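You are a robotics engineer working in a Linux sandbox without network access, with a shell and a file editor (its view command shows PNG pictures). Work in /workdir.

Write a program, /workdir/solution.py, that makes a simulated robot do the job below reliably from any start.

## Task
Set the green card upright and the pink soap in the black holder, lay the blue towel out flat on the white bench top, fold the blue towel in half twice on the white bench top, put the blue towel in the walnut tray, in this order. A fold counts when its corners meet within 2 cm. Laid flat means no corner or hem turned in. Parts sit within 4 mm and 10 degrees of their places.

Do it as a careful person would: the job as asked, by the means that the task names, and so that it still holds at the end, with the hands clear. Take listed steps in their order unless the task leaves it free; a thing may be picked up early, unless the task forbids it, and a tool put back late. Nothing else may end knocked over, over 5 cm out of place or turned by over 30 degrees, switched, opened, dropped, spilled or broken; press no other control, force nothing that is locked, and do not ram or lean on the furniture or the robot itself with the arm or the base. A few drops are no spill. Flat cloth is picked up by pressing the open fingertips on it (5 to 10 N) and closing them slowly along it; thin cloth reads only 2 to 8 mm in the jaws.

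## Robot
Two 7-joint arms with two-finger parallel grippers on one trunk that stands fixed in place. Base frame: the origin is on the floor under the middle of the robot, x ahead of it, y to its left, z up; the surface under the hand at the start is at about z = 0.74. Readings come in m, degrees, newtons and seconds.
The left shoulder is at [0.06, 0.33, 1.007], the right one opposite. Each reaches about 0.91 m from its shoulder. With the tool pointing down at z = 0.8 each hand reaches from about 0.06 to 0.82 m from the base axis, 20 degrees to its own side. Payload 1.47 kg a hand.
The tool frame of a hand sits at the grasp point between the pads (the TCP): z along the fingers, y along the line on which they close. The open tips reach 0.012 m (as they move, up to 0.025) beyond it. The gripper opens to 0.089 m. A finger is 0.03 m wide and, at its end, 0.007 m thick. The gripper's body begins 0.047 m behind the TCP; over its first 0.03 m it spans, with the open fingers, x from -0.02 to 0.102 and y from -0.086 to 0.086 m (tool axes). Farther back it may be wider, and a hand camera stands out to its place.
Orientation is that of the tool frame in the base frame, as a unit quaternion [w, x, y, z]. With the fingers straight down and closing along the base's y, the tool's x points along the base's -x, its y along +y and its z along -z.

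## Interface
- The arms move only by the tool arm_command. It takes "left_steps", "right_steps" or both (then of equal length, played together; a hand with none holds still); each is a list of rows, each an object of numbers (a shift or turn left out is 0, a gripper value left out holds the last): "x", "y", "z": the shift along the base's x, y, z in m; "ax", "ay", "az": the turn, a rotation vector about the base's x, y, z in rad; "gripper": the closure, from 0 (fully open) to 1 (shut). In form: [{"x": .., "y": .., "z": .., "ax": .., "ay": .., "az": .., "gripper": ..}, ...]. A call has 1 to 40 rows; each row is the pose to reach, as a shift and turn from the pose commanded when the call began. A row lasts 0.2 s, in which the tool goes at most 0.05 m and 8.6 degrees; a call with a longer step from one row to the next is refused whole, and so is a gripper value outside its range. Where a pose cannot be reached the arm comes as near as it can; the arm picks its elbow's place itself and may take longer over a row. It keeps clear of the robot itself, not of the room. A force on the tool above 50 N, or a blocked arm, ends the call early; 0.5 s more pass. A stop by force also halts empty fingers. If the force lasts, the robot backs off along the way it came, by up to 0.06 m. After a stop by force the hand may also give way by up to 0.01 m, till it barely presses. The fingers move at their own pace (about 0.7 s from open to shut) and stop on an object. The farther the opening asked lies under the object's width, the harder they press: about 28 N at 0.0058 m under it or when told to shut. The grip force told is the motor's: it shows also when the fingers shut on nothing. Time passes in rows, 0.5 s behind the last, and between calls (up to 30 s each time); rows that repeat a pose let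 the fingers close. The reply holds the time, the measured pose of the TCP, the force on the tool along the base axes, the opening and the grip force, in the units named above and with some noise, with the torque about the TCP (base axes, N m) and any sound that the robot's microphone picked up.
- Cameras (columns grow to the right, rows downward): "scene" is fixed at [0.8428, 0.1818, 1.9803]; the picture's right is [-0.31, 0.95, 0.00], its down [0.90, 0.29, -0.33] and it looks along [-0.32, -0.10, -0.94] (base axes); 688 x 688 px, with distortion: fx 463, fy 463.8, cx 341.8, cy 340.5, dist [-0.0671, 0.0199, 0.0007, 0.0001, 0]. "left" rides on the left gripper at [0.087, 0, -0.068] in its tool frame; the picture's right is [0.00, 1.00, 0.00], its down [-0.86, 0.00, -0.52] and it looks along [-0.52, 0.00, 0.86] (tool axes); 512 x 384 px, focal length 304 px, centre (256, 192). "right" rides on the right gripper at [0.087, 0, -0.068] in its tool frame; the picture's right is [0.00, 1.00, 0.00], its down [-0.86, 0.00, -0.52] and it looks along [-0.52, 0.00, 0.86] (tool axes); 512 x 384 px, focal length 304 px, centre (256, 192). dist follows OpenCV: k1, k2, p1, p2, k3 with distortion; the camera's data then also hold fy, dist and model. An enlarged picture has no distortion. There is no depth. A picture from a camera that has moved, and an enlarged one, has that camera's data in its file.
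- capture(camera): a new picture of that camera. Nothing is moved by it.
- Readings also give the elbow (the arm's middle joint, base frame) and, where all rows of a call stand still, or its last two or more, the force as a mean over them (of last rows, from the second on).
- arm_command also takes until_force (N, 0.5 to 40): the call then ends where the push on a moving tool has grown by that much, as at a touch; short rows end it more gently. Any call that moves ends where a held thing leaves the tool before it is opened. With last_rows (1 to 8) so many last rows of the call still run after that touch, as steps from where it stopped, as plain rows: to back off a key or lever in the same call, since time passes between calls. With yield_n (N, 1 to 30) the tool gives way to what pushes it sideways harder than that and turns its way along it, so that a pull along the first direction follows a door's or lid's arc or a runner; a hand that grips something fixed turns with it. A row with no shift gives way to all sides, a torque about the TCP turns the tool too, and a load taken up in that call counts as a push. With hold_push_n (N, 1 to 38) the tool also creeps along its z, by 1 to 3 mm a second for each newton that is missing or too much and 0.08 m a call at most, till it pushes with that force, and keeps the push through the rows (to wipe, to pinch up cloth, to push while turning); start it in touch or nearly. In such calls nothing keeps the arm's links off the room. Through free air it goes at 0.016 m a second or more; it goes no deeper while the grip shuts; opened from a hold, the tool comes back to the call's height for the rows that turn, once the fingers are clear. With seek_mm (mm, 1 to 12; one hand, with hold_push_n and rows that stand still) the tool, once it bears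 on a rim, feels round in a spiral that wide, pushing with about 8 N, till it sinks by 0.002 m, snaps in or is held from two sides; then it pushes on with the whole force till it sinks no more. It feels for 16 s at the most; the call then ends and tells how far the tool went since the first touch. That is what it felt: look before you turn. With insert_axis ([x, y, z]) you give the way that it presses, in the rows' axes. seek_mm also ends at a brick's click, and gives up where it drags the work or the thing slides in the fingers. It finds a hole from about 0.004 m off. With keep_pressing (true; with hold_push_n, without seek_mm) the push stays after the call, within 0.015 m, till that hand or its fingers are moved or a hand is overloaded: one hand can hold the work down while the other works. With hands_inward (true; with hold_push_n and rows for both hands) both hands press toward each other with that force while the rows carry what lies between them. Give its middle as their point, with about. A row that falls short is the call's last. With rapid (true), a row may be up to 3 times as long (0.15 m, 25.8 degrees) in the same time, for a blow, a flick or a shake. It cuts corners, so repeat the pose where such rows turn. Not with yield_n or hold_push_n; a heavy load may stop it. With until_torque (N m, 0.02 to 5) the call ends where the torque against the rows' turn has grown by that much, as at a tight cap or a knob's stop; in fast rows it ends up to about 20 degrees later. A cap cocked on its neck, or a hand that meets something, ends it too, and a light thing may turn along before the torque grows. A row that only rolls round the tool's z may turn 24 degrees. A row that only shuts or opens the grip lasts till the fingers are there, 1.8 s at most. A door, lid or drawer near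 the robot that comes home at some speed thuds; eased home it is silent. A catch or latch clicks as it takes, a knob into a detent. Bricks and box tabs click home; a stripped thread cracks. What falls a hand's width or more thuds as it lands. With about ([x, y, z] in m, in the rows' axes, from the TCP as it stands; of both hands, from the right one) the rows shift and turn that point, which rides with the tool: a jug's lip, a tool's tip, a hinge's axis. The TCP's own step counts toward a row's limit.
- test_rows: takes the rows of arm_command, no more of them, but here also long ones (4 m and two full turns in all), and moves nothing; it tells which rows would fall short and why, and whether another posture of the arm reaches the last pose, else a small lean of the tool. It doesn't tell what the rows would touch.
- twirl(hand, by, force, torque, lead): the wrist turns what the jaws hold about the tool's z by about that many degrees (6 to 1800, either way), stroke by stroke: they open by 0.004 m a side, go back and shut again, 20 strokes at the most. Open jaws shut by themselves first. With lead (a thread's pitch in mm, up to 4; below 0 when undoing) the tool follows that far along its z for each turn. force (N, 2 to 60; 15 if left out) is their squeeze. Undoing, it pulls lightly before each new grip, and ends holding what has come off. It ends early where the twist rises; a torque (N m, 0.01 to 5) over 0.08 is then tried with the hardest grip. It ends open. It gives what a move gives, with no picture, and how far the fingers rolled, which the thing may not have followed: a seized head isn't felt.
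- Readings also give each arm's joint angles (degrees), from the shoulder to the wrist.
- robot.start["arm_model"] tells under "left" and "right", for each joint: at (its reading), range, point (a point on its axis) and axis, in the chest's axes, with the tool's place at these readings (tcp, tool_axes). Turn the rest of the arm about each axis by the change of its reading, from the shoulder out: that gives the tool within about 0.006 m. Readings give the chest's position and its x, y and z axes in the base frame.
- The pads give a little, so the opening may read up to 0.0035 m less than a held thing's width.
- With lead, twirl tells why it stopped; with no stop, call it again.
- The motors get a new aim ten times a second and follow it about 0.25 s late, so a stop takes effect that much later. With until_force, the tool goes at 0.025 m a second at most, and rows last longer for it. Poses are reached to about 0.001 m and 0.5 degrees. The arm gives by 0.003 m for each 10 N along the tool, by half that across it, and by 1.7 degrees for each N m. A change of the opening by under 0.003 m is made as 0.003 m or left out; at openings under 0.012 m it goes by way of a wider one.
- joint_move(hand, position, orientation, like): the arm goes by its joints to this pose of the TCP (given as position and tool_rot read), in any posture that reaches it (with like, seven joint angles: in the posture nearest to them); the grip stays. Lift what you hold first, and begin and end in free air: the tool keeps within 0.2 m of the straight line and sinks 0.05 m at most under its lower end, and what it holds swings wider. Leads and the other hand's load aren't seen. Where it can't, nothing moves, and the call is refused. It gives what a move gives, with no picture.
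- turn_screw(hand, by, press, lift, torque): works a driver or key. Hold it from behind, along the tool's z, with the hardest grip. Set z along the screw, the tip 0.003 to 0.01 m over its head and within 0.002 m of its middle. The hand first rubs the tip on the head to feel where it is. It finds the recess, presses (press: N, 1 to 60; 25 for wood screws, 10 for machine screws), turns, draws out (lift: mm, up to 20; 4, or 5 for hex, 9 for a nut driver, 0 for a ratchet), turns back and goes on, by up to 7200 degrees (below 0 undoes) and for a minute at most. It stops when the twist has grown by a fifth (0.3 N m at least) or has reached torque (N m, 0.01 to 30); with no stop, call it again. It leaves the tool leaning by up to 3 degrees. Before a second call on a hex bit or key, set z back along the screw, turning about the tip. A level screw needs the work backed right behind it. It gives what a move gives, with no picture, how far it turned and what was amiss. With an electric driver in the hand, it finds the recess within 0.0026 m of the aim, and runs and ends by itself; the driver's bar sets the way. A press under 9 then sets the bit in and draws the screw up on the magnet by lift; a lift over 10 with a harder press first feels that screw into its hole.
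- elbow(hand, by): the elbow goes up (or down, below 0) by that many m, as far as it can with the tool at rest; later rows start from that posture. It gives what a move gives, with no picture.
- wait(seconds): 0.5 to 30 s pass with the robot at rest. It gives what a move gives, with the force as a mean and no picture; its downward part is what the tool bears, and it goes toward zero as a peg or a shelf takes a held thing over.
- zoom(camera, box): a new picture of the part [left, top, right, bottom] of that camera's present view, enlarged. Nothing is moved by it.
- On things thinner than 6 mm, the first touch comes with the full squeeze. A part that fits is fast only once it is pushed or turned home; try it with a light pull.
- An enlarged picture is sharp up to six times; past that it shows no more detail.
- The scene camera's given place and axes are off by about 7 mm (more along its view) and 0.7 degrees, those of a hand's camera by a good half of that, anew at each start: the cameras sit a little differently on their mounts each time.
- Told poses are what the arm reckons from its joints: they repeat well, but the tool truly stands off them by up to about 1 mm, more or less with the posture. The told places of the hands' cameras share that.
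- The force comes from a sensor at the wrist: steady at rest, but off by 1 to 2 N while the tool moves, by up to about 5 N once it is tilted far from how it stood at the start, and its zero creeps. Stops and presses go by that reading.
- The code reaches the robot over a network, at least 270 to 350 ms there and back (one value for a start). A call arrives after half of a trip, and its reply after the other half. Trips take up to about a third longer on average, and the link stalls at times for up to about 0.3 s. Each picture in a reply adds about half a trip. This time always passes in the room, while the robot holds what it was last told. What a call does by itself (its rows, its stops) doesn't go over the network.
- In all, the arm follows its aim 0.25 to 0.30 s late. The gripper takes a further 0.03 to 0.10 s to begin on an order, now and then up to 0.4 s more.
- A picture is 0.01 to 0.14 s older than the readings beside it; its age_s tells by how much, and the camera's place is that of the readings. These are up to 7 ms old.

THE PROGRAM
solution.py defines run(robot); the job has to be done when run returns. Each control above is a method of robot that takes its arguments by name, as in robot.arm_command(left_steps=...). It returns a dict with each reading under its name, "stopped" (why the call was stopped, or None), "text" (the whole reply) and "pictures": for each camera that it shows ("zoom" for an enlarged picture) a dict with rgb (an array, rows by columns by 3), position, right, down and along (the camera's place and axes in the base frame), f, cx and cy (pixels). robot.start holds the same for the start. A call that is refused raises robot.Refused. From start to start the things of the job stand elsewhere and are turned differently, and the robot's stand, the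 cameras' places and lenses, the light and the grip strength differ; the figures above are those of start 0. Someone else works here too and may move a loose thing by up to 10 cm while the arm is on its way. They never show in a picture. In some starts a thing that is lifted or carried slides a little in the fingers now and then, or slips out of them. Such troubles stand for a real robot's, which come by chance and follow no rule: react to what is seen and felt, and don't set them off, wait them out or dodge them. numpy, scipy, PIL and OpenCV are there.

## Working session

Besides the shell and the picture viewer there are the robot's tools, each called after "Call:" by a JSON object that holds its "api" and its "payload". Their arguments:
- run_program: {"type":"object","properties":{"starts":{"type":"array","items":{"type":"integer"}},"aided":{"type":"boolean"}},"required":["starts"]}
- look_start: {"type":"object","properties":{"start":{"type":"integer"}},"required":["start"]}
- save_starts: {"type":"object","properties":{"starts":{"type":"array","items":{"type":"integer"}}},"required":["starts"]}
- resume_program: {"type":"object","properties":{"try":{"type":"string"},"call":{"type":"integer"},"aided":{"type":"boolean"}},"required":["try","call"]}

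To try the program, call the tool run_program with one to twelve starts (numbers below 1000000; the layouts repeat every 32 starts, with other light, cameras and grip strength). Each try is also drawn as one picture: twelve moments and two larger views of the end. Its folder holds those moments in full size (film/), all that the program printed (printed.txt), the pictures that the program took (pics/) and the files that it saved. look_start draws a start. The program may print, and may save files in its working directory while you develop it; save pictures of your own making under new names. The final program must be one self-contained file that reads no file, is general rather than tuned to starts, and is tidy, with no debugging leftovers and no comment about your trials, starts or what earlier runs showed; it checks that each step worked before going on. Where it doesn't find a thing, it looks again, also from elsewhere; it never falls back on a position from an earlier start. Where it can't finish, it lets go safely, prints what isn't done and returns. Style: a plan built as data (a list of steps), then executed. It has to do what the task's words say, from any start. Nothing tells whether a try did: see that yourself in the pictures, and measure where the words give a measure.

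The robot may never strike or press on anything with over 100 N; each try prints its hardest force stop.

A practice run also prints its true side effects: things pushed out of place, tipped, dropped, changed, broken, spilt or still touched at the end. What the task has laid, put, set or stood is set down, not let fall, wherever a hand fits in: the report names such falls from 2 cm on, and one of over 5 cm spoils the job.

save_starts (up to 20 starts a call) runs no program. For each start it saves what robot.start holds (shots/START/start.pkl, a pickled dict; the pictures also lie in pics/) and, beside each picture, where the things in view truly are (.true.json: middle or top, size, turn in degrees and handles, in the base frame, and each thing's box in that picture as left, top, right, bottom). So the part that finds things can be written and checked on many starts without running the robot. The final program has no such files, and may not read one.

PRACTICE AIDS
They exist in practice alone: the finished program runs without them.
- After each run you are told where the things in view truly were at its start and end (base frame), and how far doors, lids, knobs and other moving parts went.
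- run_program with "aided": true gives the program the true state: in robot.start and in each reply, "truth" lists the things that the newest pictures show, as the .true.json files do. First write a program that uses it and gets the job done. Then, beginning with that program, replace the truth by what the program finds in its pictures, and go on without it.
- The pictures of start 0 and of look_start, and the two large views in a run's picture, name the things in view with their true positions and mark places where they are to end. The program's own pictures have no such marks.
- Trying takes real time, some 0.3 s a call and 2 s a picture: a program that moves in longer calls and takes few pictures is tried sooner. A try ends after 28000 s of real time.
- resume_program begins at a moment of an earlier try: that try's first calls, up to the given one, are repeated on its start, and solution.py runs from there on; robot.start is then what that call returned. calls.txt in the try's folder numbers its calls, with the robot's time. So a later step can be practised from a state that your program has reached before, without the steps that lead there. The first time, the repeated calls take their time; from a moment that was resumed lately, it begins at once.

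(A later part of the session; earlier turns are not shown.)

```bash
cd /workdir; ls; wc -l src/*.py; cat solution.py; cat dev.py
```

```text
build.py
dev.py
e1.py
ed.py
ex.sh
final.py
lay.py
lg.sh
mont.py
pics
runs
sheet.py
shots
solution.py
src
start0
t1.py
t10.py
t11.py
t12.py
t13.py
t14.py
t15.py
t2.py
t20.py
t21.py
t3.py
t4.py
t5.py
t6.py
t7.py
t8.py
t9.py
v
variant
   156 src/a_base.py
   230 src/b_rig.py
   205 src/c_view.py
   208 src/d_shape.py
    98 src/e_outline.py
   192 src/f_station.py
   223 src/g_parts.py
   262 src/h_cloth.py
   172 src/i_flat.py
   201 src/j_fold.py
    65 src/k_plan.py
  2012 total
exec(open('/workdir/dev.py').read())
BEGIN=4
import glob, os, time, json
for _f in sorted(glob.glob('/workdir/src/*.py')):
    exec(compile(open(_f).read(), _f, 'exec'), globals())
np.set_printoptions(precision=4, suppress=True, linewidth=200)
def truth(r, name):
    st = r.state if hasattr(r,'state') else r
    for t in st.get('truth') or []:
        if t['name']==name: return t
def proj(p, X):
    v=np.asarray(X)-p['position']; return np.array([p['cx']+p['f']*(v@p['right'])/(v@p['along']), p['cy']+p['f']*(v@p['down'])/(v@p['along'])])
def szoom(rig, X, half=0.25):
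    p=rig.robot.start['pictures']['scene'] if 'scene' in rig.robot.start['pictures'] else None
    if p is None:
        p=rig.call('capture',camera='scene')['pictures']['scene']; rig.robot.start['pictures']['scene']=p
    u,w=proj(p,X); s=half*p['f']/((np.asarray(X)-p['position'])@p['along'])
    return rig.call('zoom',camera='scene',box=[int(max(u-s,0)),int(max(w-s,0)),int(min(u+s,688)),int(min(w+s,688))])
def log(*a):
    print(*a,file=open('log.txt','a'))
def show(rig, tag):
    s=rig.state
    log(f"[{s['clock']:.1f} rt{time.time()-T0:.0f}] {tag} {(s.get('stopped') or '')[:70]}", *[f"{h[0]}: p={rig.position(h).round(3)} F={rig.force(h)} o={rig.opening(h)}" for h in HANDS])
T0=time.time()

def xpinch(rig, poses, force=6, opening=0.04, n=2):
    rig.move({h:[p.but(z=max(p.position[2]+0.05,0.83),opening=opening),p] for h,p in poses.items()})
    P={h:p.but(z=0.748) for h,p in poses.items()}
    rig.move({h:[p] for h,p in P.items()},speed=0.1)
    P={h:rig.pose(h) for h in poses}
    rig.play({h:[p]*3+[p.but(opening=o) for o in np.linspace(opening,0,n+1)[1:]] for h,p in P.items()},hold_push_n=force); show(rig,'pinched')
def near_heading(rig,h,pos,hd):
    az=rig.chain[h].azimuth(pos); return az+wrap(hd-az,180)
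def park(rig):
    rig.move({'left':[Pose([0.25,0.55,1.0],45,opening=0.04)],'right':[Pose([0.25,-0.55,1.0],-45,opening=0.04)]})
def tc(rig):
    t=truth(rig,'blue towel'); C=np.array(t['own_corners']); log('  corners',C.tolist(),'open',t['lies_open'],'top',t['top_z'],'edges',np.linalg.norm(C-np.roll(C,-1,0),axis=1).round(3)); return C
def variant():
    n=int(open('/workdir/variant').read()); open('/workdir/variant','w').write(str(n+1)); log('variant',n); return n
def look(rig,half=0.3):
    c=truth(rig,'blue towel')['centre']; szoom(rig,c,half); return tc(rig)
def aside(rig,hands=HANDS):
    rig.move({h:[Pose([0.30,0.42*(1 if h=='left' else -1),0.95],rig.pose(h).heading,opening=0.04)] for h in hands})

def autolean(rig,h,p):
    d=np.asarray(p)-rig.chain[h].shoulder; r=np.linalg.norm(d[:2])
    for l in np.radians(np.arange(0,62,2)):
        if math.hypot(r-0.272*math.sin(l)-0.076*math.cos(l), d[2]+0.272*math.cos(l)-0.076*math.sin(l))<0.62: break
    return unit(d[:2])*math.degrees(l)
def xfold(rig,src,dst,opening=0.04,inset=0.014,short=0.047,peak=0.35,zend=0.755,lean0=0):
    P={}; d={}
    for h in src:
        d[h]=unit(dst[h]-src[h]); p=at_height(src[h]+d[h]*inset,0.78)
        hd=near_heading(rig,h,p,angle_of(d[h])+90)
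        P[h]=Pose(p,hd,direction(hd)*(lean0.get(h,0) if lean0 else 0))
    xpinch(rig,P,opening=opening)
    way={}
    for h in src:
        a=P[h].position[:2]; b=dst[h]-d[h]*short; L=np.linalg.norm(b-a)
        pts=[at_height(a+(b-a)*(0.5*(1-np.cos(t))/2+0.5*t/np.pi),0.745+(zend-0.745)*t/np.pi+peak*L*np.sin(t)) for t in np.linspace(0,np.pi,9)[1:]]
        way[h]=[P[h].but(position=q,lean=autolean(rig,h,q)) for q in pts]
    rig.move(way,speed=0.15); show(rig,'over'); look(rig,0.25)
    rig.move({h:[rig.pose(h).but(opening=0.04)]+[rig.pose(h).but(z=0.88,lean=autolean(rig,h,rig.pose(h).but(z=0.88).position))] for h in src},speed=0.2); show(rig,'released')
    aside(rig,list(src))
def epinch(rig,h,edge,d,force,opening,tilt,gap=0.003,z=0.752,sweep=0.0):
    p=at_height(edge+d*(opening/2-gap),z); P=Pose(p,near_heading(rig,h,p,angle_of(d)+90),d*tilt)
    rig.move({h:[P.but(z=0.81,opening=opening),P]})
    rig.play({h:[P]*4+[P.but(opening=opening*(1-s),shift=at_height(d*sweep*s,0)) for s in (0.33,0.67,1)]+[P.but(opening=0,shift=at_height(d*sweep,0))]},hold_push_n=force)
    show(rig,f'pinch F{force} o{opening} t{tilt} g{gap} s{sweep}')
    return P
def fold2(rig,h,src,dst,mode,opening=0.05,F=10,short=0.06,peak=0.45,zend=0.775,endlean=0,inset=None):
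    d=unit(dst-src)
    p=at_height(src+d*(inset if inset is not None else opening/2+0.002 if mode=='A' else 0.018),0.752)
    P=Pose(p,near_heading(rig,h,p,angle_of(d)+(90 if mode=='A' else 0)))
    rig.move({h:[P.but(z=0.83,opening=opening),P]})
    rig.play({h:[P]*4+[P.but(opening=opening*s) for s in (0.5,0)]},hold_push_n=F); show(rig,'pinched')
    a=p[:2]; b=dst-d*short; L=np.linalg.norm(b-a)
    ts=np.linspace(0,np.pi,9)[1:]
    pts=[at_height(a+(b-a)*(0.5*(1-np.cos(t))/2+0.5*t/np.pi),0.748+(zend-0.748)*t/np.pi+peak*L*np.sin(t)) for t in ts]
    rig.move({h:[P.but(position=q,lean=autolean(rig,h,q)-d*endlean*t/np.pi) for q,t in zip(pts,ts)]},speed=0.15); show(rig,'over'); rig.call('capture',camera=h); tc(rig)
    Q=rig.pose(h)
    rig.move({h:[Q.but(opening=0.06),Q.but(z=0.88,lean=autolean(rig,h,Q.but(z=0.88).position))]},speed=0.2)
    aside(rig,[h])

def hzoom(rig,h,X,half):
    A=rig.tool(h).axes; pos=rig.tool(h).origin+A@[0.087,0,-0.068]
    p=dict(position=pos,right=A@[0,1,0],down=A@[-0.857,0,-0.515],along=A@[-0.515,0,0.857],f=304,cx=256,cy=192)
    u,w=proj(p,X); s=half*304/((np.asarray(X)-pos)@p['along'])
    u=np.clip(u,s,512-s); w=np.clip(w,0.75*s,384-0.75*s)
    return rig.call('zoom',camera=h,box=[int(u-s),int(w-0.75*s),int(u+s),int(w+0.75*s)])

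def spread(C):
    return np.linalg.norm(C[:,None,:2]-C[None,:,:2],axis=2).max().round(4)
def press_close(rig,P,F,op):
    Q={h:rig.pose(h) for h in P}
    rig.play({h:[q]*5+[q.but(opening=op*s) for s in (0.75,0.5,0.25,0)] for h,q in Q.items()},hold_push_n=F); show(rig,'pinched')
def arc(a,b,z0,z1,peak,n=8):
    L=np.linalg.norm(b-a); ts=np.linspace(0,np.pi,n+1)[1:]
    return [at_height(a+(b-a)*(0.5*(1-np.cos(t))/2+0.5*t/np.pi),z0+(z1-z0)*t/np.pi+peak*L*np.sin(t)) for t in ts], ts/np.pi
def rot2(a): return np.array([[np.cos(np.radians(a)),-np.sin(np.radians(a))],[np.sin(np.radians(a)),np.cos(np.radians(a))]])
def offs(rig,ref):
    t=truth(rig,'blue towel'); C=np.array(t['own_corners'])[:,:2]; Q=np.array(t['corners'])[:,:2]
    E=Q-np.roll(Q,1,0); a=np.degrees(np.angle(np.sum(np.linalg.norm(E,axis=1)*np.exp(4j*np.arctan2(E[:,1],E[:,0]))))/4); a=ref+wrap(a-ref,90)
    o=(C-C.mean(0))@rot2(a)*1000
    log('  offs',o.round(0).astype(int).tolist(),'ang',round(a),'spread',spread(C),'open',t['lies_open'],'top',t['top_z'],'centre',t['centre']); return o
def apinch(rig,P,d,op,w,F,n=8):
    Q={h:rig.pose(h) for h in P}; D={h:at_height(d[h] if isinstance(d,dict) else d,0) for h in P}
    rig.play({h:[q]*6+[q.but(opening=op-(op-w)*s,shift=D[h]*(op-w)*s/2) for s in np.linspace(0,1,n+1)[1:]]+[q.but(opening=0,shift=D[h]*(op-w)/2)] for h,q in Q.items()},hold_push_n=F); show(rig,'pinched')
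def fit(rig,h,p): return p.but(lean=autolean(rig,h,p.position),opening=p.opening)
def home(rig,hands=HANDS):
    for h in hands:
        s=1 if h=='left' else -1
        P=Pose([0.30,0.52*s,1.0],38*s); q=rig.chain[h].solve(P.tcp,P.axes)
        x,y,z,w=Rotation.from_matrix(P.axes).as_quat()
        try: rig.call('joint_move',hand=h,position=P.tcp.tolist(),orientation=[w,x,y,z],like=np.degrees(q).tolist())
        except rig.robot.Refused as e: log('refused',e)
        log('home',h,rig.state['clock'],rig.joints(h),rig.state['stopped'])

import pickle, traceback
_call=Rig.call
def _counted(self,control,**a):
    r=_call(self,control,**a); self.n=getattr(self,'n',0)+1
    if control=='arm_command' and ('short' in r['text'] or 'not reach' in r['text']): log('   TEXT',self.n,r['text'][:300].replace('\n',' '))
    return r
Rig.call=_counted
SHAPES={s.name:s for s in (HOLDER,CARD,SOAP,TRAY)}
def checkpoint(st,tag='',extra=None):
    n=st.rig.n; log(f'[{st.rig.state["clock"]:.0f} rt{time.time()-T0:.0f}] CK {n} {tag}')
    pickle.dump(dict(n=n,pics=st.pics,mount={h:(f.origin,f.axes) for h,f in st.eyes.mount.items()},cast=st.eyes.cast,offset=st.eyes.offset,low=st.bench.low,
        things={s.name:(f.origin,f.axes) for s,f in st.things.items()},held={h:(s.name,g.origin,g.axes) for h,(s,g) in st.held.items()},clutter=st.clutter,heap=st.heap,extra=extra,clock=st.rig.state['clock'],tcp=st.rig.tool('left').origin),open(f'ck_{n}.pkl','wb'))
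def station(robot):
    if robot.start['clock']<0.01:
        st=_Station(robot); st.pics=robot.start['pictures']; st.extra=None; return st,True
    for f in sorted(glob.glob('/workdir/runs/*/ck_*.pkl'),reverse=True):
        if f.split('/')[3].split('_start')[1].split('_')[0]!=os.getcwd().split('_start')[1].split('_')[0]: continue
        d=pickle.load(open(f,'rb'))
        if abs(d['clock']-robot.start['clock'])<1.5 and np.linalg.norm(d['tcp']-robot.start['left_position'])<0.003: break
    else: raise Exception('no checkpoint %s'%robot.start['clock'])
    log('resumed',f)
    robot.start['pictures']=d['pics']; st=_Station(robot); st.gauged=set(HANDS); st.pics=d['pics']; st.rig.n=d['n']
    st.eyes.mount={h:Frame(*v) for h,v in d['mount'].items()}; st.eyes.cast=d['cast']; st.eyes.offset=d['offset']; st.bench.low=d['low']
    st.things={SHAPES[n]:Frame(*v) for n,v in d['things'].items()}; st.held={h:(SHAPES[n],Frame(o,a)) for h,(n,o,a) in d['held'].items()}
    st.clutter=d['clutter']; st.heap=d['heap']; st.extra=d['extra']; return st,False
def load(run,n,cam=None):
    f=glob.glob(f'/workdir/runs/{run}/pics/{n:03d}_*.json'); f=[x for x in f if 'true' not in x][0]; p=json.load(open(f)); p['rgb']=cv2.imread(f[:-5]+'.png')[...,::-1]
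    v=View(p); ck=sorted(glob.glob(f'/workdir/runs/{run}/ck_*.pkl')) or sorted(glob.glob(f'/workdir/runs/*_start{run.split("start")[1]}/ck_*.pkl'))
    if ck:
        d=pickle.load(open(ck[-1],'rb')); cam=cam or ('scene' if v.position[2]>1.6 else 'left'); v.cast=d['cast'][cam]
        v.position=v.position+(d['offset'][cam] if cam=='scene' else (v.axes@d['mount'][cam][1].T)@d['offset'][cam])
        v.bench=Bench.__new__(Bench); v.bench.low=d['low']
    return v
def dev_parts(F,hand,part,holder):
    T={t['name']:t for t in F.rig.state.get('truth') or []}; tool=F.rig.tool(hand); g=F.station.held[hand][1]
    if part.shape.name in T and HOLDER.name in T:
        log('   err(tool axes) held',((tool@g).outward(UP*part.shape.size[2]/2)-T[part.shape.name]['centre'])@tool.axes*1000,'holder',(holder.origin+UP*0.015-T[HOLDER.name]['centre'])@tool.axes*1000)
def dev_draw(v,O,C=None,size=400,z=TOP+0.005):
    im=np.ascontiguousarray(O.grid.from_above(v,z)[0][...,::-1]); im=np.clip(im*(200/max(np.percentile(im,90),60)),0,255).astype(np.uint8); im[~O.seen]//=2
    k=size/im.shape[0]; im=cv2.resize(im,None,fx=k,fy=k,interpolation=cv2.INTER_AREA)
    P=lambda p: tuple(np.round(O.grid.index(p)*k).astype(int).tolist())
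    for c in O.corners[:5]:
        if c.doubt>7: continue
        col=(0,200,0) if c.doubt<2 else (0,165,255)
        for e,l in zip(c.edges,c.lengths): cv2.line(im,P(c.tip),P(c.tip+e*min(l,0.08)),col,1,cv2.LINE_AA)
        cv2.putText(im,'%.1f'%c.doubt,tuple(np.add(P(c.tip),-c.inward*16+[-12,4]).astype(int).tolist()),0,0.45,(0,0,255),1,cv2.LINE_AA)
    if C is not None:
        for i,c in enumerate(C): cv2.putText(im,str(i),tuple(np.add(P(c),(-4,4)).tolist()),0,0.4,(0,255,255),1,cv2.LINE_AA)
    return im
def dev_truth(c):
    t=truth(c.rig,'blue towel'); return (np.array(t['own_corners']),t['lies_open']) if t and 'own_corners' in t else (None,None)
def dev_outline(c,view,O):
    C,op=dev_truth(c); n=c.rig.n
    cv2.imwrite(f'o_{n:03d}.png',dev_draw(view,O,C))
    log(f'[{c.rig.state["clock"]:.0f} rt{time.time()-T0:.0f}] look {n} area {O.area/LENGTH/WIDTH:.2f} open {op}',*['| %.1f %s'%(k.doubt,'' if C is None else '#%d d%.0f'%(np.linalg.norm(C[:,:2]-k.tip,axis=1).argmin(),1000*np.linalg.norm(C[:,:2]-k.tip,axis=1).min())) for k in O.corners[:4] if k.doubt<6])
def dev_corner(c,hand,view,O,corner,near):
    C,op=dev_truth(c); n=c.rig.n
    cv2.imwrite(f'c_{n:03d}.png',dev_draw(view,O,C,250))
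    if not near: return log('  close',n,hand,'none')
    k=near[0]; log('  close',n,hand,'doubt %.1f moved'%k.doubt,((k.tip-corner.tip)*1000).round(),'' if C is None else '#%d d%.1f'%(np.linalg.norm(C[:,:2]-k.tip,axis=1).argmin(),1000*np.linalg.norm(C[:,:2]-k.tip,axis=1).min()))
def dev_fold(F,tag):
    if tag=='down': F.rig.call('capture',camera=max(F.cloth.holding,key=lambda h:F.rig.position(h)[0]))
    t=truth(F.rig,'blue towel')
    if not t or 'own_corners' not in t: return
    C=np.array(t['own_corners']); R=rot2(F.cloth.yaw); Z=((C[:,2]-TOP)*1000).round().astype(int).tolist(); C=C[:,:2]
    if spread(C)>0.15:
        out=[]
        for a,b in((0,3),(1,2)):
            lo,hi=(a,b) if Z[a]<Z[b] else (b,a); out.append((((C[lo]@R)[1]),((C[hi]-C[lo])@R*1000).round().astype(int).tolist()))
        log(f'[{F.rig.state["clock"]:.0f} rt{time.time()-T0:.0f}]',tag,'top-base L,R',[o[1] for o in sorted(out,reverse=True)],'z',Z,'open',t['lies_open'])
    else:
        o=np.array(getattr(F,'order',np.argsort(Z))); log(f'[{F.rig.state["clock"]:.0f} rt{time.time()-T0:.0f}]',tag,'layers',((C[o]-C[o[0]])@R*1000).round().astype(int).tolist(),'z',np.array(Z)[o].tolist(),'#',o.tolist(),'SPREAD %.1f'%(spread(C)*1000),'open',t['lies_open'],'top',t['top_z'])
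def dev_sheet(F,z,tag):
    K=F.sheet(z); T=np.array([k.tip for k in K]); log('  sides',(np.linalg.norm(T-np.roll(T,-1,0),axis=1)*1000).round(),'yaw %.0f'%F.yaw,T.mean(0).round(3)); dev_fold(F,tag)
X=dict(sweep=0.021,op=0.05,F=8,inset=0.017,tilt=14,end=0,short=0.063,z=0.06,comb=None,nearer=0.005,ahead=0.01,top=0.08,tgap=0.008,tF=10,ttilt=14,zc=0.09,lc=14,th=0.015,more=0,path=[(0.15,0.09,14),(0.07,0.09,14),(0,0.03,14)])
def vary(V):
    v=V[variant()%len(V)]; X.update(v); log(v)
def dev_side(F,hand='right'):
    rig=F.rig; t=truth(rig,'blue towel'); C=np.array(t['own_corners']).mean(0); way=direction(F.cloth.yaw)
    rig.travel({hand:Pose(at_height(C[:2]-across(way)*0.05+way*0.0,TOP+0.07),F.cloth.yaw,opening=0.089)})
    rig.call('capture',camera=hand); rig.rise([hand],TOP+0.14)

_Station=Station
def Station(robot): return station(robot)[0]
BEGIN=None
def dev_begin(st,c):
    e=st.extra
    if isinstance(e,dict): c.centre,c.yaw=e['centre'],e['yaw']
    return BEGIN if BEGIN is not None else e['index'] if isinstance(e,dict) else 0
def dev_step(st,c,index,step):
    checkpoint(st,'STEP %d %s'%(index,step.words[:34]),dict(index=index,centre=c.centre,yaw=c.yaw))
def dev_dump(F,tag,view,**k):
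    d={a:getattr(view,a) for a in ('rgb','position','axes','focal','centre','dist','size','clear','cast')}
    pickle.dump(dict(view=d,truth=truth(F.rig,'blue towel'),yaw=F.cloth.yaw,**k),open(f'd_{F.rig.n:03d}_{tag}.pkl','wb'))
def dev_after(F,bases):
    if not truth(F.rig,'blue towel'): return
    for h,b in bases.items():
        dev_dump(F,h,F.eyes.look(h,F.station.level_points(b.tip-0.07,b.tip+0.07,2)),base=b.tip,edges=b.edges)
def dev_measure(F,tips):
    t=truth(F.rig,'blue towel')
    if not t: return
    if t['lies_open']>0.7: return log('  TRUE open',t['lies_open'],'top',t['top_z'])
    dev_fold(F,'TRUE')
    dev_dump(F,'scene',F.station.eyes.look('scene',F.station.level_points(tips.min(0)-0.02,tips.max(0)+0.02,2)),tips=tips)
def dev_end(st,c,left):
    log(f'[{st.rig.state["clock"]:.0f} rt{time.time()-T0:.0f}] END',[s.words for s in left])
```

```bash
cd /workdir; cat src/j_fold.py src/k_plan.py
```

```text
# ---------------------------------------------------------------- folding the towel and putting it away

class Folder:
    """Folds the near end of the flat towel onto the far end, then its right side onto its left, and puts it in the tray."""

    DRAG = 0.01               # how far a fold draws the lower layers towards the crease
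    SPRING = (0.040, 0.063)   # how far an edge springs forward when it is let go, in the first and the second fold
    SKEW = 0.008              # the upper half is laid to the right by part of what the second crease takes up
    TILT = 14.0               # with this tilt one fingertip is on the bench and the other on the pile
    BITE = 0.08               # the opening at which the folded towel is taken
    LIFT = [(0.04, 0.075, -10)]
    LAY = [(0.21, 0.075, -38), (0.1, 0.075, -38), (0.06, 0.045, -35), (0.047, 0.022, -10)]

    def __init__(self, cloth):
        self.cloth, self.rig, self.station, self.eyes = cloth, cloth.rig, cloth.station, cloth.eyes

    def arch(self, starts, ends, shares, tilt=(0.0, 0.0)):
        """Poses on the arches along which the hands turn cloth over; their tilt fades on the way."""
        paths = {h: [] for h in starts}
        for (hand, start), share in product(starts.items(), shares):
            way = ends[hand] - start.position
            position = (start.position + way * (share + (1 - math.cos(math.pi * share)) / 2) / 2
                        + UP * 0.35 * np.linalg.norm(way) * math.sin(math.pi * share))
            paths[hand].append(self.cloth.passable(hand, start.but(position=position, lean=start.lean - np.multiply(tilt, share))))
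        return paths

    def turn_over(self, bases, aim, z, tilt=(0.0, 0.0)):
        """Carries the held edge over to two corners, looks at them on the way and lets go where `aim` says."""
        starts = {h: self.rig.pose(h) for h in HANDS}
        self.rig.go(self.arch(starts, aim(bases), np.linspace(0.1, 0.7, 6), tilt), 0.16)
        self.cloth.check_grips()
        seen = {h: self.cloth.close_look(h, corner, z, 0.05) for h, corner in bases.items()}
        if not any(seen.values()):
            raise Trouble("the towel's corners are not where they were")
        bases = {h: seen[h] or bases[h].moved(seen[other(h)].tip - bases[other(h)].tip) for h in HANDS}
        self.rig.go(self.arch(starts, aim(bases), (0.8, 0.9, 1.0), tilt), 0.1)
        self.cloth.check_grips()
        show(self.rig, 'over lean %s' % [self.rig.pose(h).lean.round().tolist() for h in HANDS])  # DEV
        self.cloth.let_go(HANDS)
        dev_after(self, bases)  # DEV

    def pull(self, hem, way):
        """How far the flat towel can be drawn in by its near hem, so that the folds are in easier reach."""
        room = Room(self.station)

        def allowed(pull):
            line = np.linspace(*hem, 20) - way * pull
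            return (line[:, 0].min() > 0.19 and (line + way * LENGTH)[:, 0].max() > 0.6
                    and room.bench.margin(line + way * LENGTH / 2).min() > 0.05 and room.grid.read(room.space, line).min() > 0.004)

        return max(takewhile(allowed, np.arange(0.01, 0.25, 0.01)), default=0.0)

    def first_fold(self):
        near_left, near_right, far_right, far_left = self.cloth.sheet(TOP + 0.005)[1]
        hem, way = unit(near_right.tip - near_left.tip), direction(self.cloth.yaw)
        self.cloth.take_corners({"left": near_left, "right": near_right}, {"left": hem, "right": -hem})
        span = self.cloth.edge()[2]
        pull = self.pull(np.array([near_left.tip, near_right.tip]), way)
        self.rig.go({h: [self.cloth.passable(h, self.rig.pose(h).but(at_height(-way * pull * share, 0.0), z=TOP + 0.025))
                         for share in (0.1, 0.55, 1.0)] for h in HANDS}, 0.15)

        def aim(bases):
            side = unit(bases["left"].tip - bases["right"].tip)
            centre = (bases["left"].tip + bases["right"].tip) / 2 + self.SPRING[0] * across(side) + self.SKEW * side
            side = direction(angle_of(side) + math.degrees(self.SKEW / 0.2))
            return {h: at_height(centre + SIDE[h] * span / 2 * side, TOP + 0.017) for h in HANDS}

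        shift = -way * (pull + self.DRAG)
        self.cloth.centre = self.cloth.centre + shift + way * LENGTH / 4
        self.turn_over({"left": far_left.moved(shift), "right": far_right.moved(shift)}, aim, TOP + 0.005)

    def side_pinches(self, near, far, lean):
        """The two grips on the right side of the once folded towel; the near hand leans away from the far one."""
        hem = unit(near.tip - far.tip)
        inward = across(-hem)
        how = dict(height=0.017, sweep=0.021 * inward)
        return [Pinch(near.tip - 0.028 * hem + 0.017 * inward, -hem, tilt=self.TILT * inward - lean * hem, **how),
                Pinch(far.tip + 0.022 * hem + 0.017 * inward, hem, tilt=self.TILT * inward, **how)]

    def share_out(self, near, far, way):
        """For the second fold: the near and the far hand, how far the near one leans, and which way round each is."""
        options = []
        for hands, lean in product((HANDS, HANDS[::-1]), range(0, 37, 6)):
            pinches = dict(zip(hands, self.side_pinches(near, far, lean)))
            costs, facings = zip(*(self.cloth.approach(h, pinch) for h, pinch in pinches.items()))
            starts = {h: self.cloth.pose_for(h, pinches[h], facing) for h, facing in zip(hands, facings)}
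            paths = self.arch(starts, {h: start.position + at_height(0.21 * way, 0.04) for h, start in starts.items()},
                              (0.0, 0.5, 1.0), self.TILT * way)
            stages = [dict(zip(hands, poses)) for poses in zip(*paths.values())]
            stages.append({h: self.rig.leaning(h, start.but(z=TOP + 0.13)) for h, start in starts.items()})
            cost = (sum(costs) + sum(self.cloth.effort(h, path[-1]) for h, path in paths.items())
                    + 600 * max(0.035 - min(self.rig.gap(stage, False) for stage in stages), 0)
                    + 40 * max(-min(self.rig.gap(stage) for stage in stages), 0))
            options.append((cost, hands, lean, dict(zip(hands, facings))))
        log('  second fold', min(options, key=lambda option: option[0]))  # DEV
        return min(options, key=lambda option: option[0])[1:]

    def second_fold(self):
        near_left, near_right, far_right, far_left = self.cloth.sheet(TOP + 0.01)[1]
        way = across(direction(self.cloth.yaw))
        (near, far), lean, facings = self.share_out(near_right, far_right, way)
        self.cloth.hover(dict(zip((near, far), self.side_pinches(near_right, far_right, lean))), facings)
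        closer = [self.cloth.close_look(h, corner, TOP + 0.008) for h, corner in ((near, near_right), (far, far_right))]
        if not closer[1]:
            raise Trouble("a corner of the towel is not where it was")
        closer[0] = closer[0] or near_right.moved(closer[1].tip - far_right.tip)
        self.cloth.pinch(dict(zip((near, far), self.side_pinches(*closer, lean))), facings)
        span = self.cloth.edge()[2]

        def aim(bases):
            hem = unit(bases[near].tip - bases[far].tip)
            place = bases[far].tip + 0.012 * hem + self.SPRING[1] * across(hem)
            return {far: at_height(place, TOP + 0.06), near: at_height(place + span * hem - 0.005 * across(hem), TOP + 0.06)}

        shift = way * self.DRAG / 2
        self.cloth.centre = self.cloth.centre + shift + way * WIDTH / 4
        self.turn_over({near: near_left.moved(shift), far: far_left.moved(shift)}, aim, TOP + 0.01, self.TILT * way)

    def measures(self, z):
        """The lengths of the folded towel's near, right, far and left side, and how well it fills them."""
        outline, corners = self.cloth.sheet(z)
        tips = np.array([corner.tip for corner in corners])
        sides, filled = np.linalg.norm(tips - np.roll(tips, -1, 0), axis=1), outline.area / cv2.contourArea(tips.astype(np.float32))
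        log('  sides', (sides * 1000).round(1), 'filled %.3f yaw %.0f' % (filled, self.cloth.yaw), tips.mean(0).round(3))  # DEV
        dev_measure(self, tips)  # DEV
        return sides, filled

    def folded_once(self):
        sides, filled = self.measures(TOP + 0.01)
        return np.all(np.abs(sides - (0.295, 0.217, 0.301, 0.217)) < 0.018) and 0.95 < filled < 1.06

    def folded_twice(self):
        sides, filled = self.measures(TOP + 0.015)
        return np.all(np.abs(sides - (0.14, 0.217, 0.143, 0.217)) < 0.02) and 0.94 < filled < 1.08

    def crease_pinch(self, towel):
        """The grip on the middle of the second crease: one finger holds the pile down while the other pushes the crease up."""
        along, inward = towel.axes[:2, :2].T
        return Pinch(towel.origin[:2] + (self.BITE / 2 - 0.008) * inward, -along, self.BITE, 10.0,
                     self.TILT * inward, 0.015, (self.BITE - 0.02) / 2 * inward)

    def bed(self, towel):
        """Where the middle of the crease is to lie in the tray."""
        tray = self.station.where(TRAY)
        return Frame.level(tray.origin, towel.yaw + wrap(tray.yaw - towel.yaw, 180)) @ Frame.level((0.0, -WIDTH / 4, 0.0), 0)

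    def carrying(self, hand, facing, towel, stops):
        """Poses of the hand that holds the crease, each by its distance from the place of the crease, its height and its lean."""
        return [self.rig.leaning(hand, Pose(towel.outward((0.0, y, z)), towel.yaw + facing - 180, lean * towel.axes[:2, 1]),
                                 towel.axes[:2, 0]) for y, z, lean in stops]

    def take_crease(self):
        """Pinches all layers of the folded towel at its second crease. Returns the hand and where the crease lies."""
        _, near, far, _ = (corner.tip for corner in self.cloth.sheet(TOP + 0.015)[1])
        towel, options = Frame.level(at_height((near + far) / 2, TOP), angle_of(far - near)), []
        for hand in HANDS:
            cost, facing = self.cloth.approach(hand, self.crease_pinch(towel))
            path = self.carrying(hand, facing, towel, self.LIFT) + self.carrying(hand, facing, self.bed(towel), self.LAY)
            options.append((cost + sum(self.cloth.effort(hand, pose) for pose in path) + 3 * (hand == "left"), hand, facing))
        log('  carrier', options)  # DEV
        _, hand, facing = min(options)
        self.cloth.hover({hand: self.crease_pinch(towel)}, {hand: facing})
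        outline = Outline(self.eyes.look(hand), towel.origin, 0.08, TOP + 0.015)
        edge = towel.inward(np.insert(outline.border[outline.known], 2, TOP, axis=1))
        edge = edge[(np.abs(edge[:, 0]) < 0.04) & (np.abs(edge[:, 1]) < 0.025), 1]
        if len(edge) < 8:
            raise Trouble("the towel's crease is not where it was")
        towel.origin += np.median(edge) * towel.axes[:, 1]
        self.cloth.pinch({hand: self.crease_pinch(towel)}, {hand: facing})
        if self.rig.opening(hand) < 0.012:
            self.spread_crease(hand, towel)
            raise Trouble("the fingers hold only some of the layers")
        return hand, towel

    def spread_crease(self, hand, towel):
        """Lets go of the crease the way it was taken."""
        pose, travel = self.rig.pose(hand), self.BITE - 0.02
        self.rig.play({hand: [pose.but(-towel.axes[:, 1] * share * travel / 2, opening=0.02 + share * travel)
                              for share in (0.25, 0.5, 0.75, 1.0)]})
        self.cloth.let_go([hand], self.BITE)

    def put_away(self):
        """Lays the folded towel in the tray, crease first; the fingers lean so that the hanging layers do not shift."""
        hand, towel = self.take_crease()
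        path = partial(self.carrying, hand, self.cloth.holding[hand])
        self.rig.go({hand: path(towel, self.LIFT) + path(self.bed(towel), self.LAY[:1])}, 0.12)
        self.cloth.check_grips()
        self.station.look_again(TRAY)
        self.rig.go({hand: path(self.bed(towel), self.LAY)}, 0.08)
        self.cloth.check_grips()
        self.cloth.centre, self.cloth.yaw = self.station.where(TRAY).origin[:2], self.bed(towel).yaw
        self.spread_crease(hand, self.bed(towel))

    def in_tray(self):
        self.station.look_again(TRAY)
        border = np.insert(self.cloth.look(TOP + 0.02).border, 2, TOP, axis=1)
        over = (np.abs(self.station.where(TRAY).inward(border)) - TRAY.size / 2)[:, :2].max()
        log('  over the rim', round(over * 1000, 1))  # DEV
        return over < -0.004 and self.folded_twice()


# ---------------------------------------------------------------- the plan

class Step(NamedTuple):
    words: str
    act: Callable
    check: Callable
    tries: int
    builds_on_last: bool = False
    lasts: Callable = None


def plan(fitter, spreader, folder):
    return [Step("get ready", fitter.station.prepare, fitter.station.ready, 3),
            Step("set the green card upright in the black holder", partial(fitter.place, CARD_PART),
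                 partial(fitter.seated, CARD_PART), 5, lasts=partial(fitter.in_holder, CARD_PART)),
            Step("set the pink soap in the black holder", partial(fitter.place, SOAP_PART),
                 partial(fitter.seated, SOAP_PART), 5, lasts=partial(fitter.in_holder, SOAP_PART)),
            Step("lay the blue towel out flat", spreader.spread, spreader.lies_flat, 12),
            Step("fold the blue towel in half", folder.first_fold, folder.folded_once, 7, builds_on_last=True),
            Step("fold the blue towel in half again", folder.second_fold, folder.folded_twice, 6, builds_on_last=True),
            Step("put the blue towel in the walnut tray", folder.put_away, folder.in_tray, 6, builds_on_last=True)]


def attempt(action):
    """What an action returns, or None where it went wrong."""
    try:
        return action()
    except Exception as trouble:
        log('TROUBLE', trouble if isinstance(trouble, Trouble) else traceback.format_exc())  # DEV
        print("trouble:", trouble)
        return None


def execute(steps, station, cloth):
    """Works through the steps, going back as far as a failure has undone them. Returns those that are left."""
    index, tries = 0, [0] * len(steps)
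    index = dev_begin(station, cloth)  # DEV
    while index < len(steps) and tries[index] < steps[index].tries:
        step = steps[index]
        tries[index] += 1
        dev_step(station, cloth, index, step)  # DEV
        attempt(step.act)
        attempt(cloth.put_down)
        attempt(station.survey)
        if attempt(step.check):
            index += 1
        else:
            log('FAILED', step.words)  # DEV
            while steps[index].builds_on_last and not attempt(steps[index - 1].check):
                index -= 1
        index = next((i for i, done in enumerate(steps[:index]) if done.lasts and not attempt(done.lasts)), index)
    return steps[index:]


def run(robot):
    station = Station(robot)
    fitter, cloth = Fitter(station), Cloth(station)
    left = execute(plan(fitter, Spreader(cloth), Folder(cloth)), station, cloth)
    for action in (fitter.put_back, cloth.put_down, station.park):
        attempt(action)
    dev_end(station, cloth, left)  # DEV
    for step in left:
        print("not done:", step.words)
```

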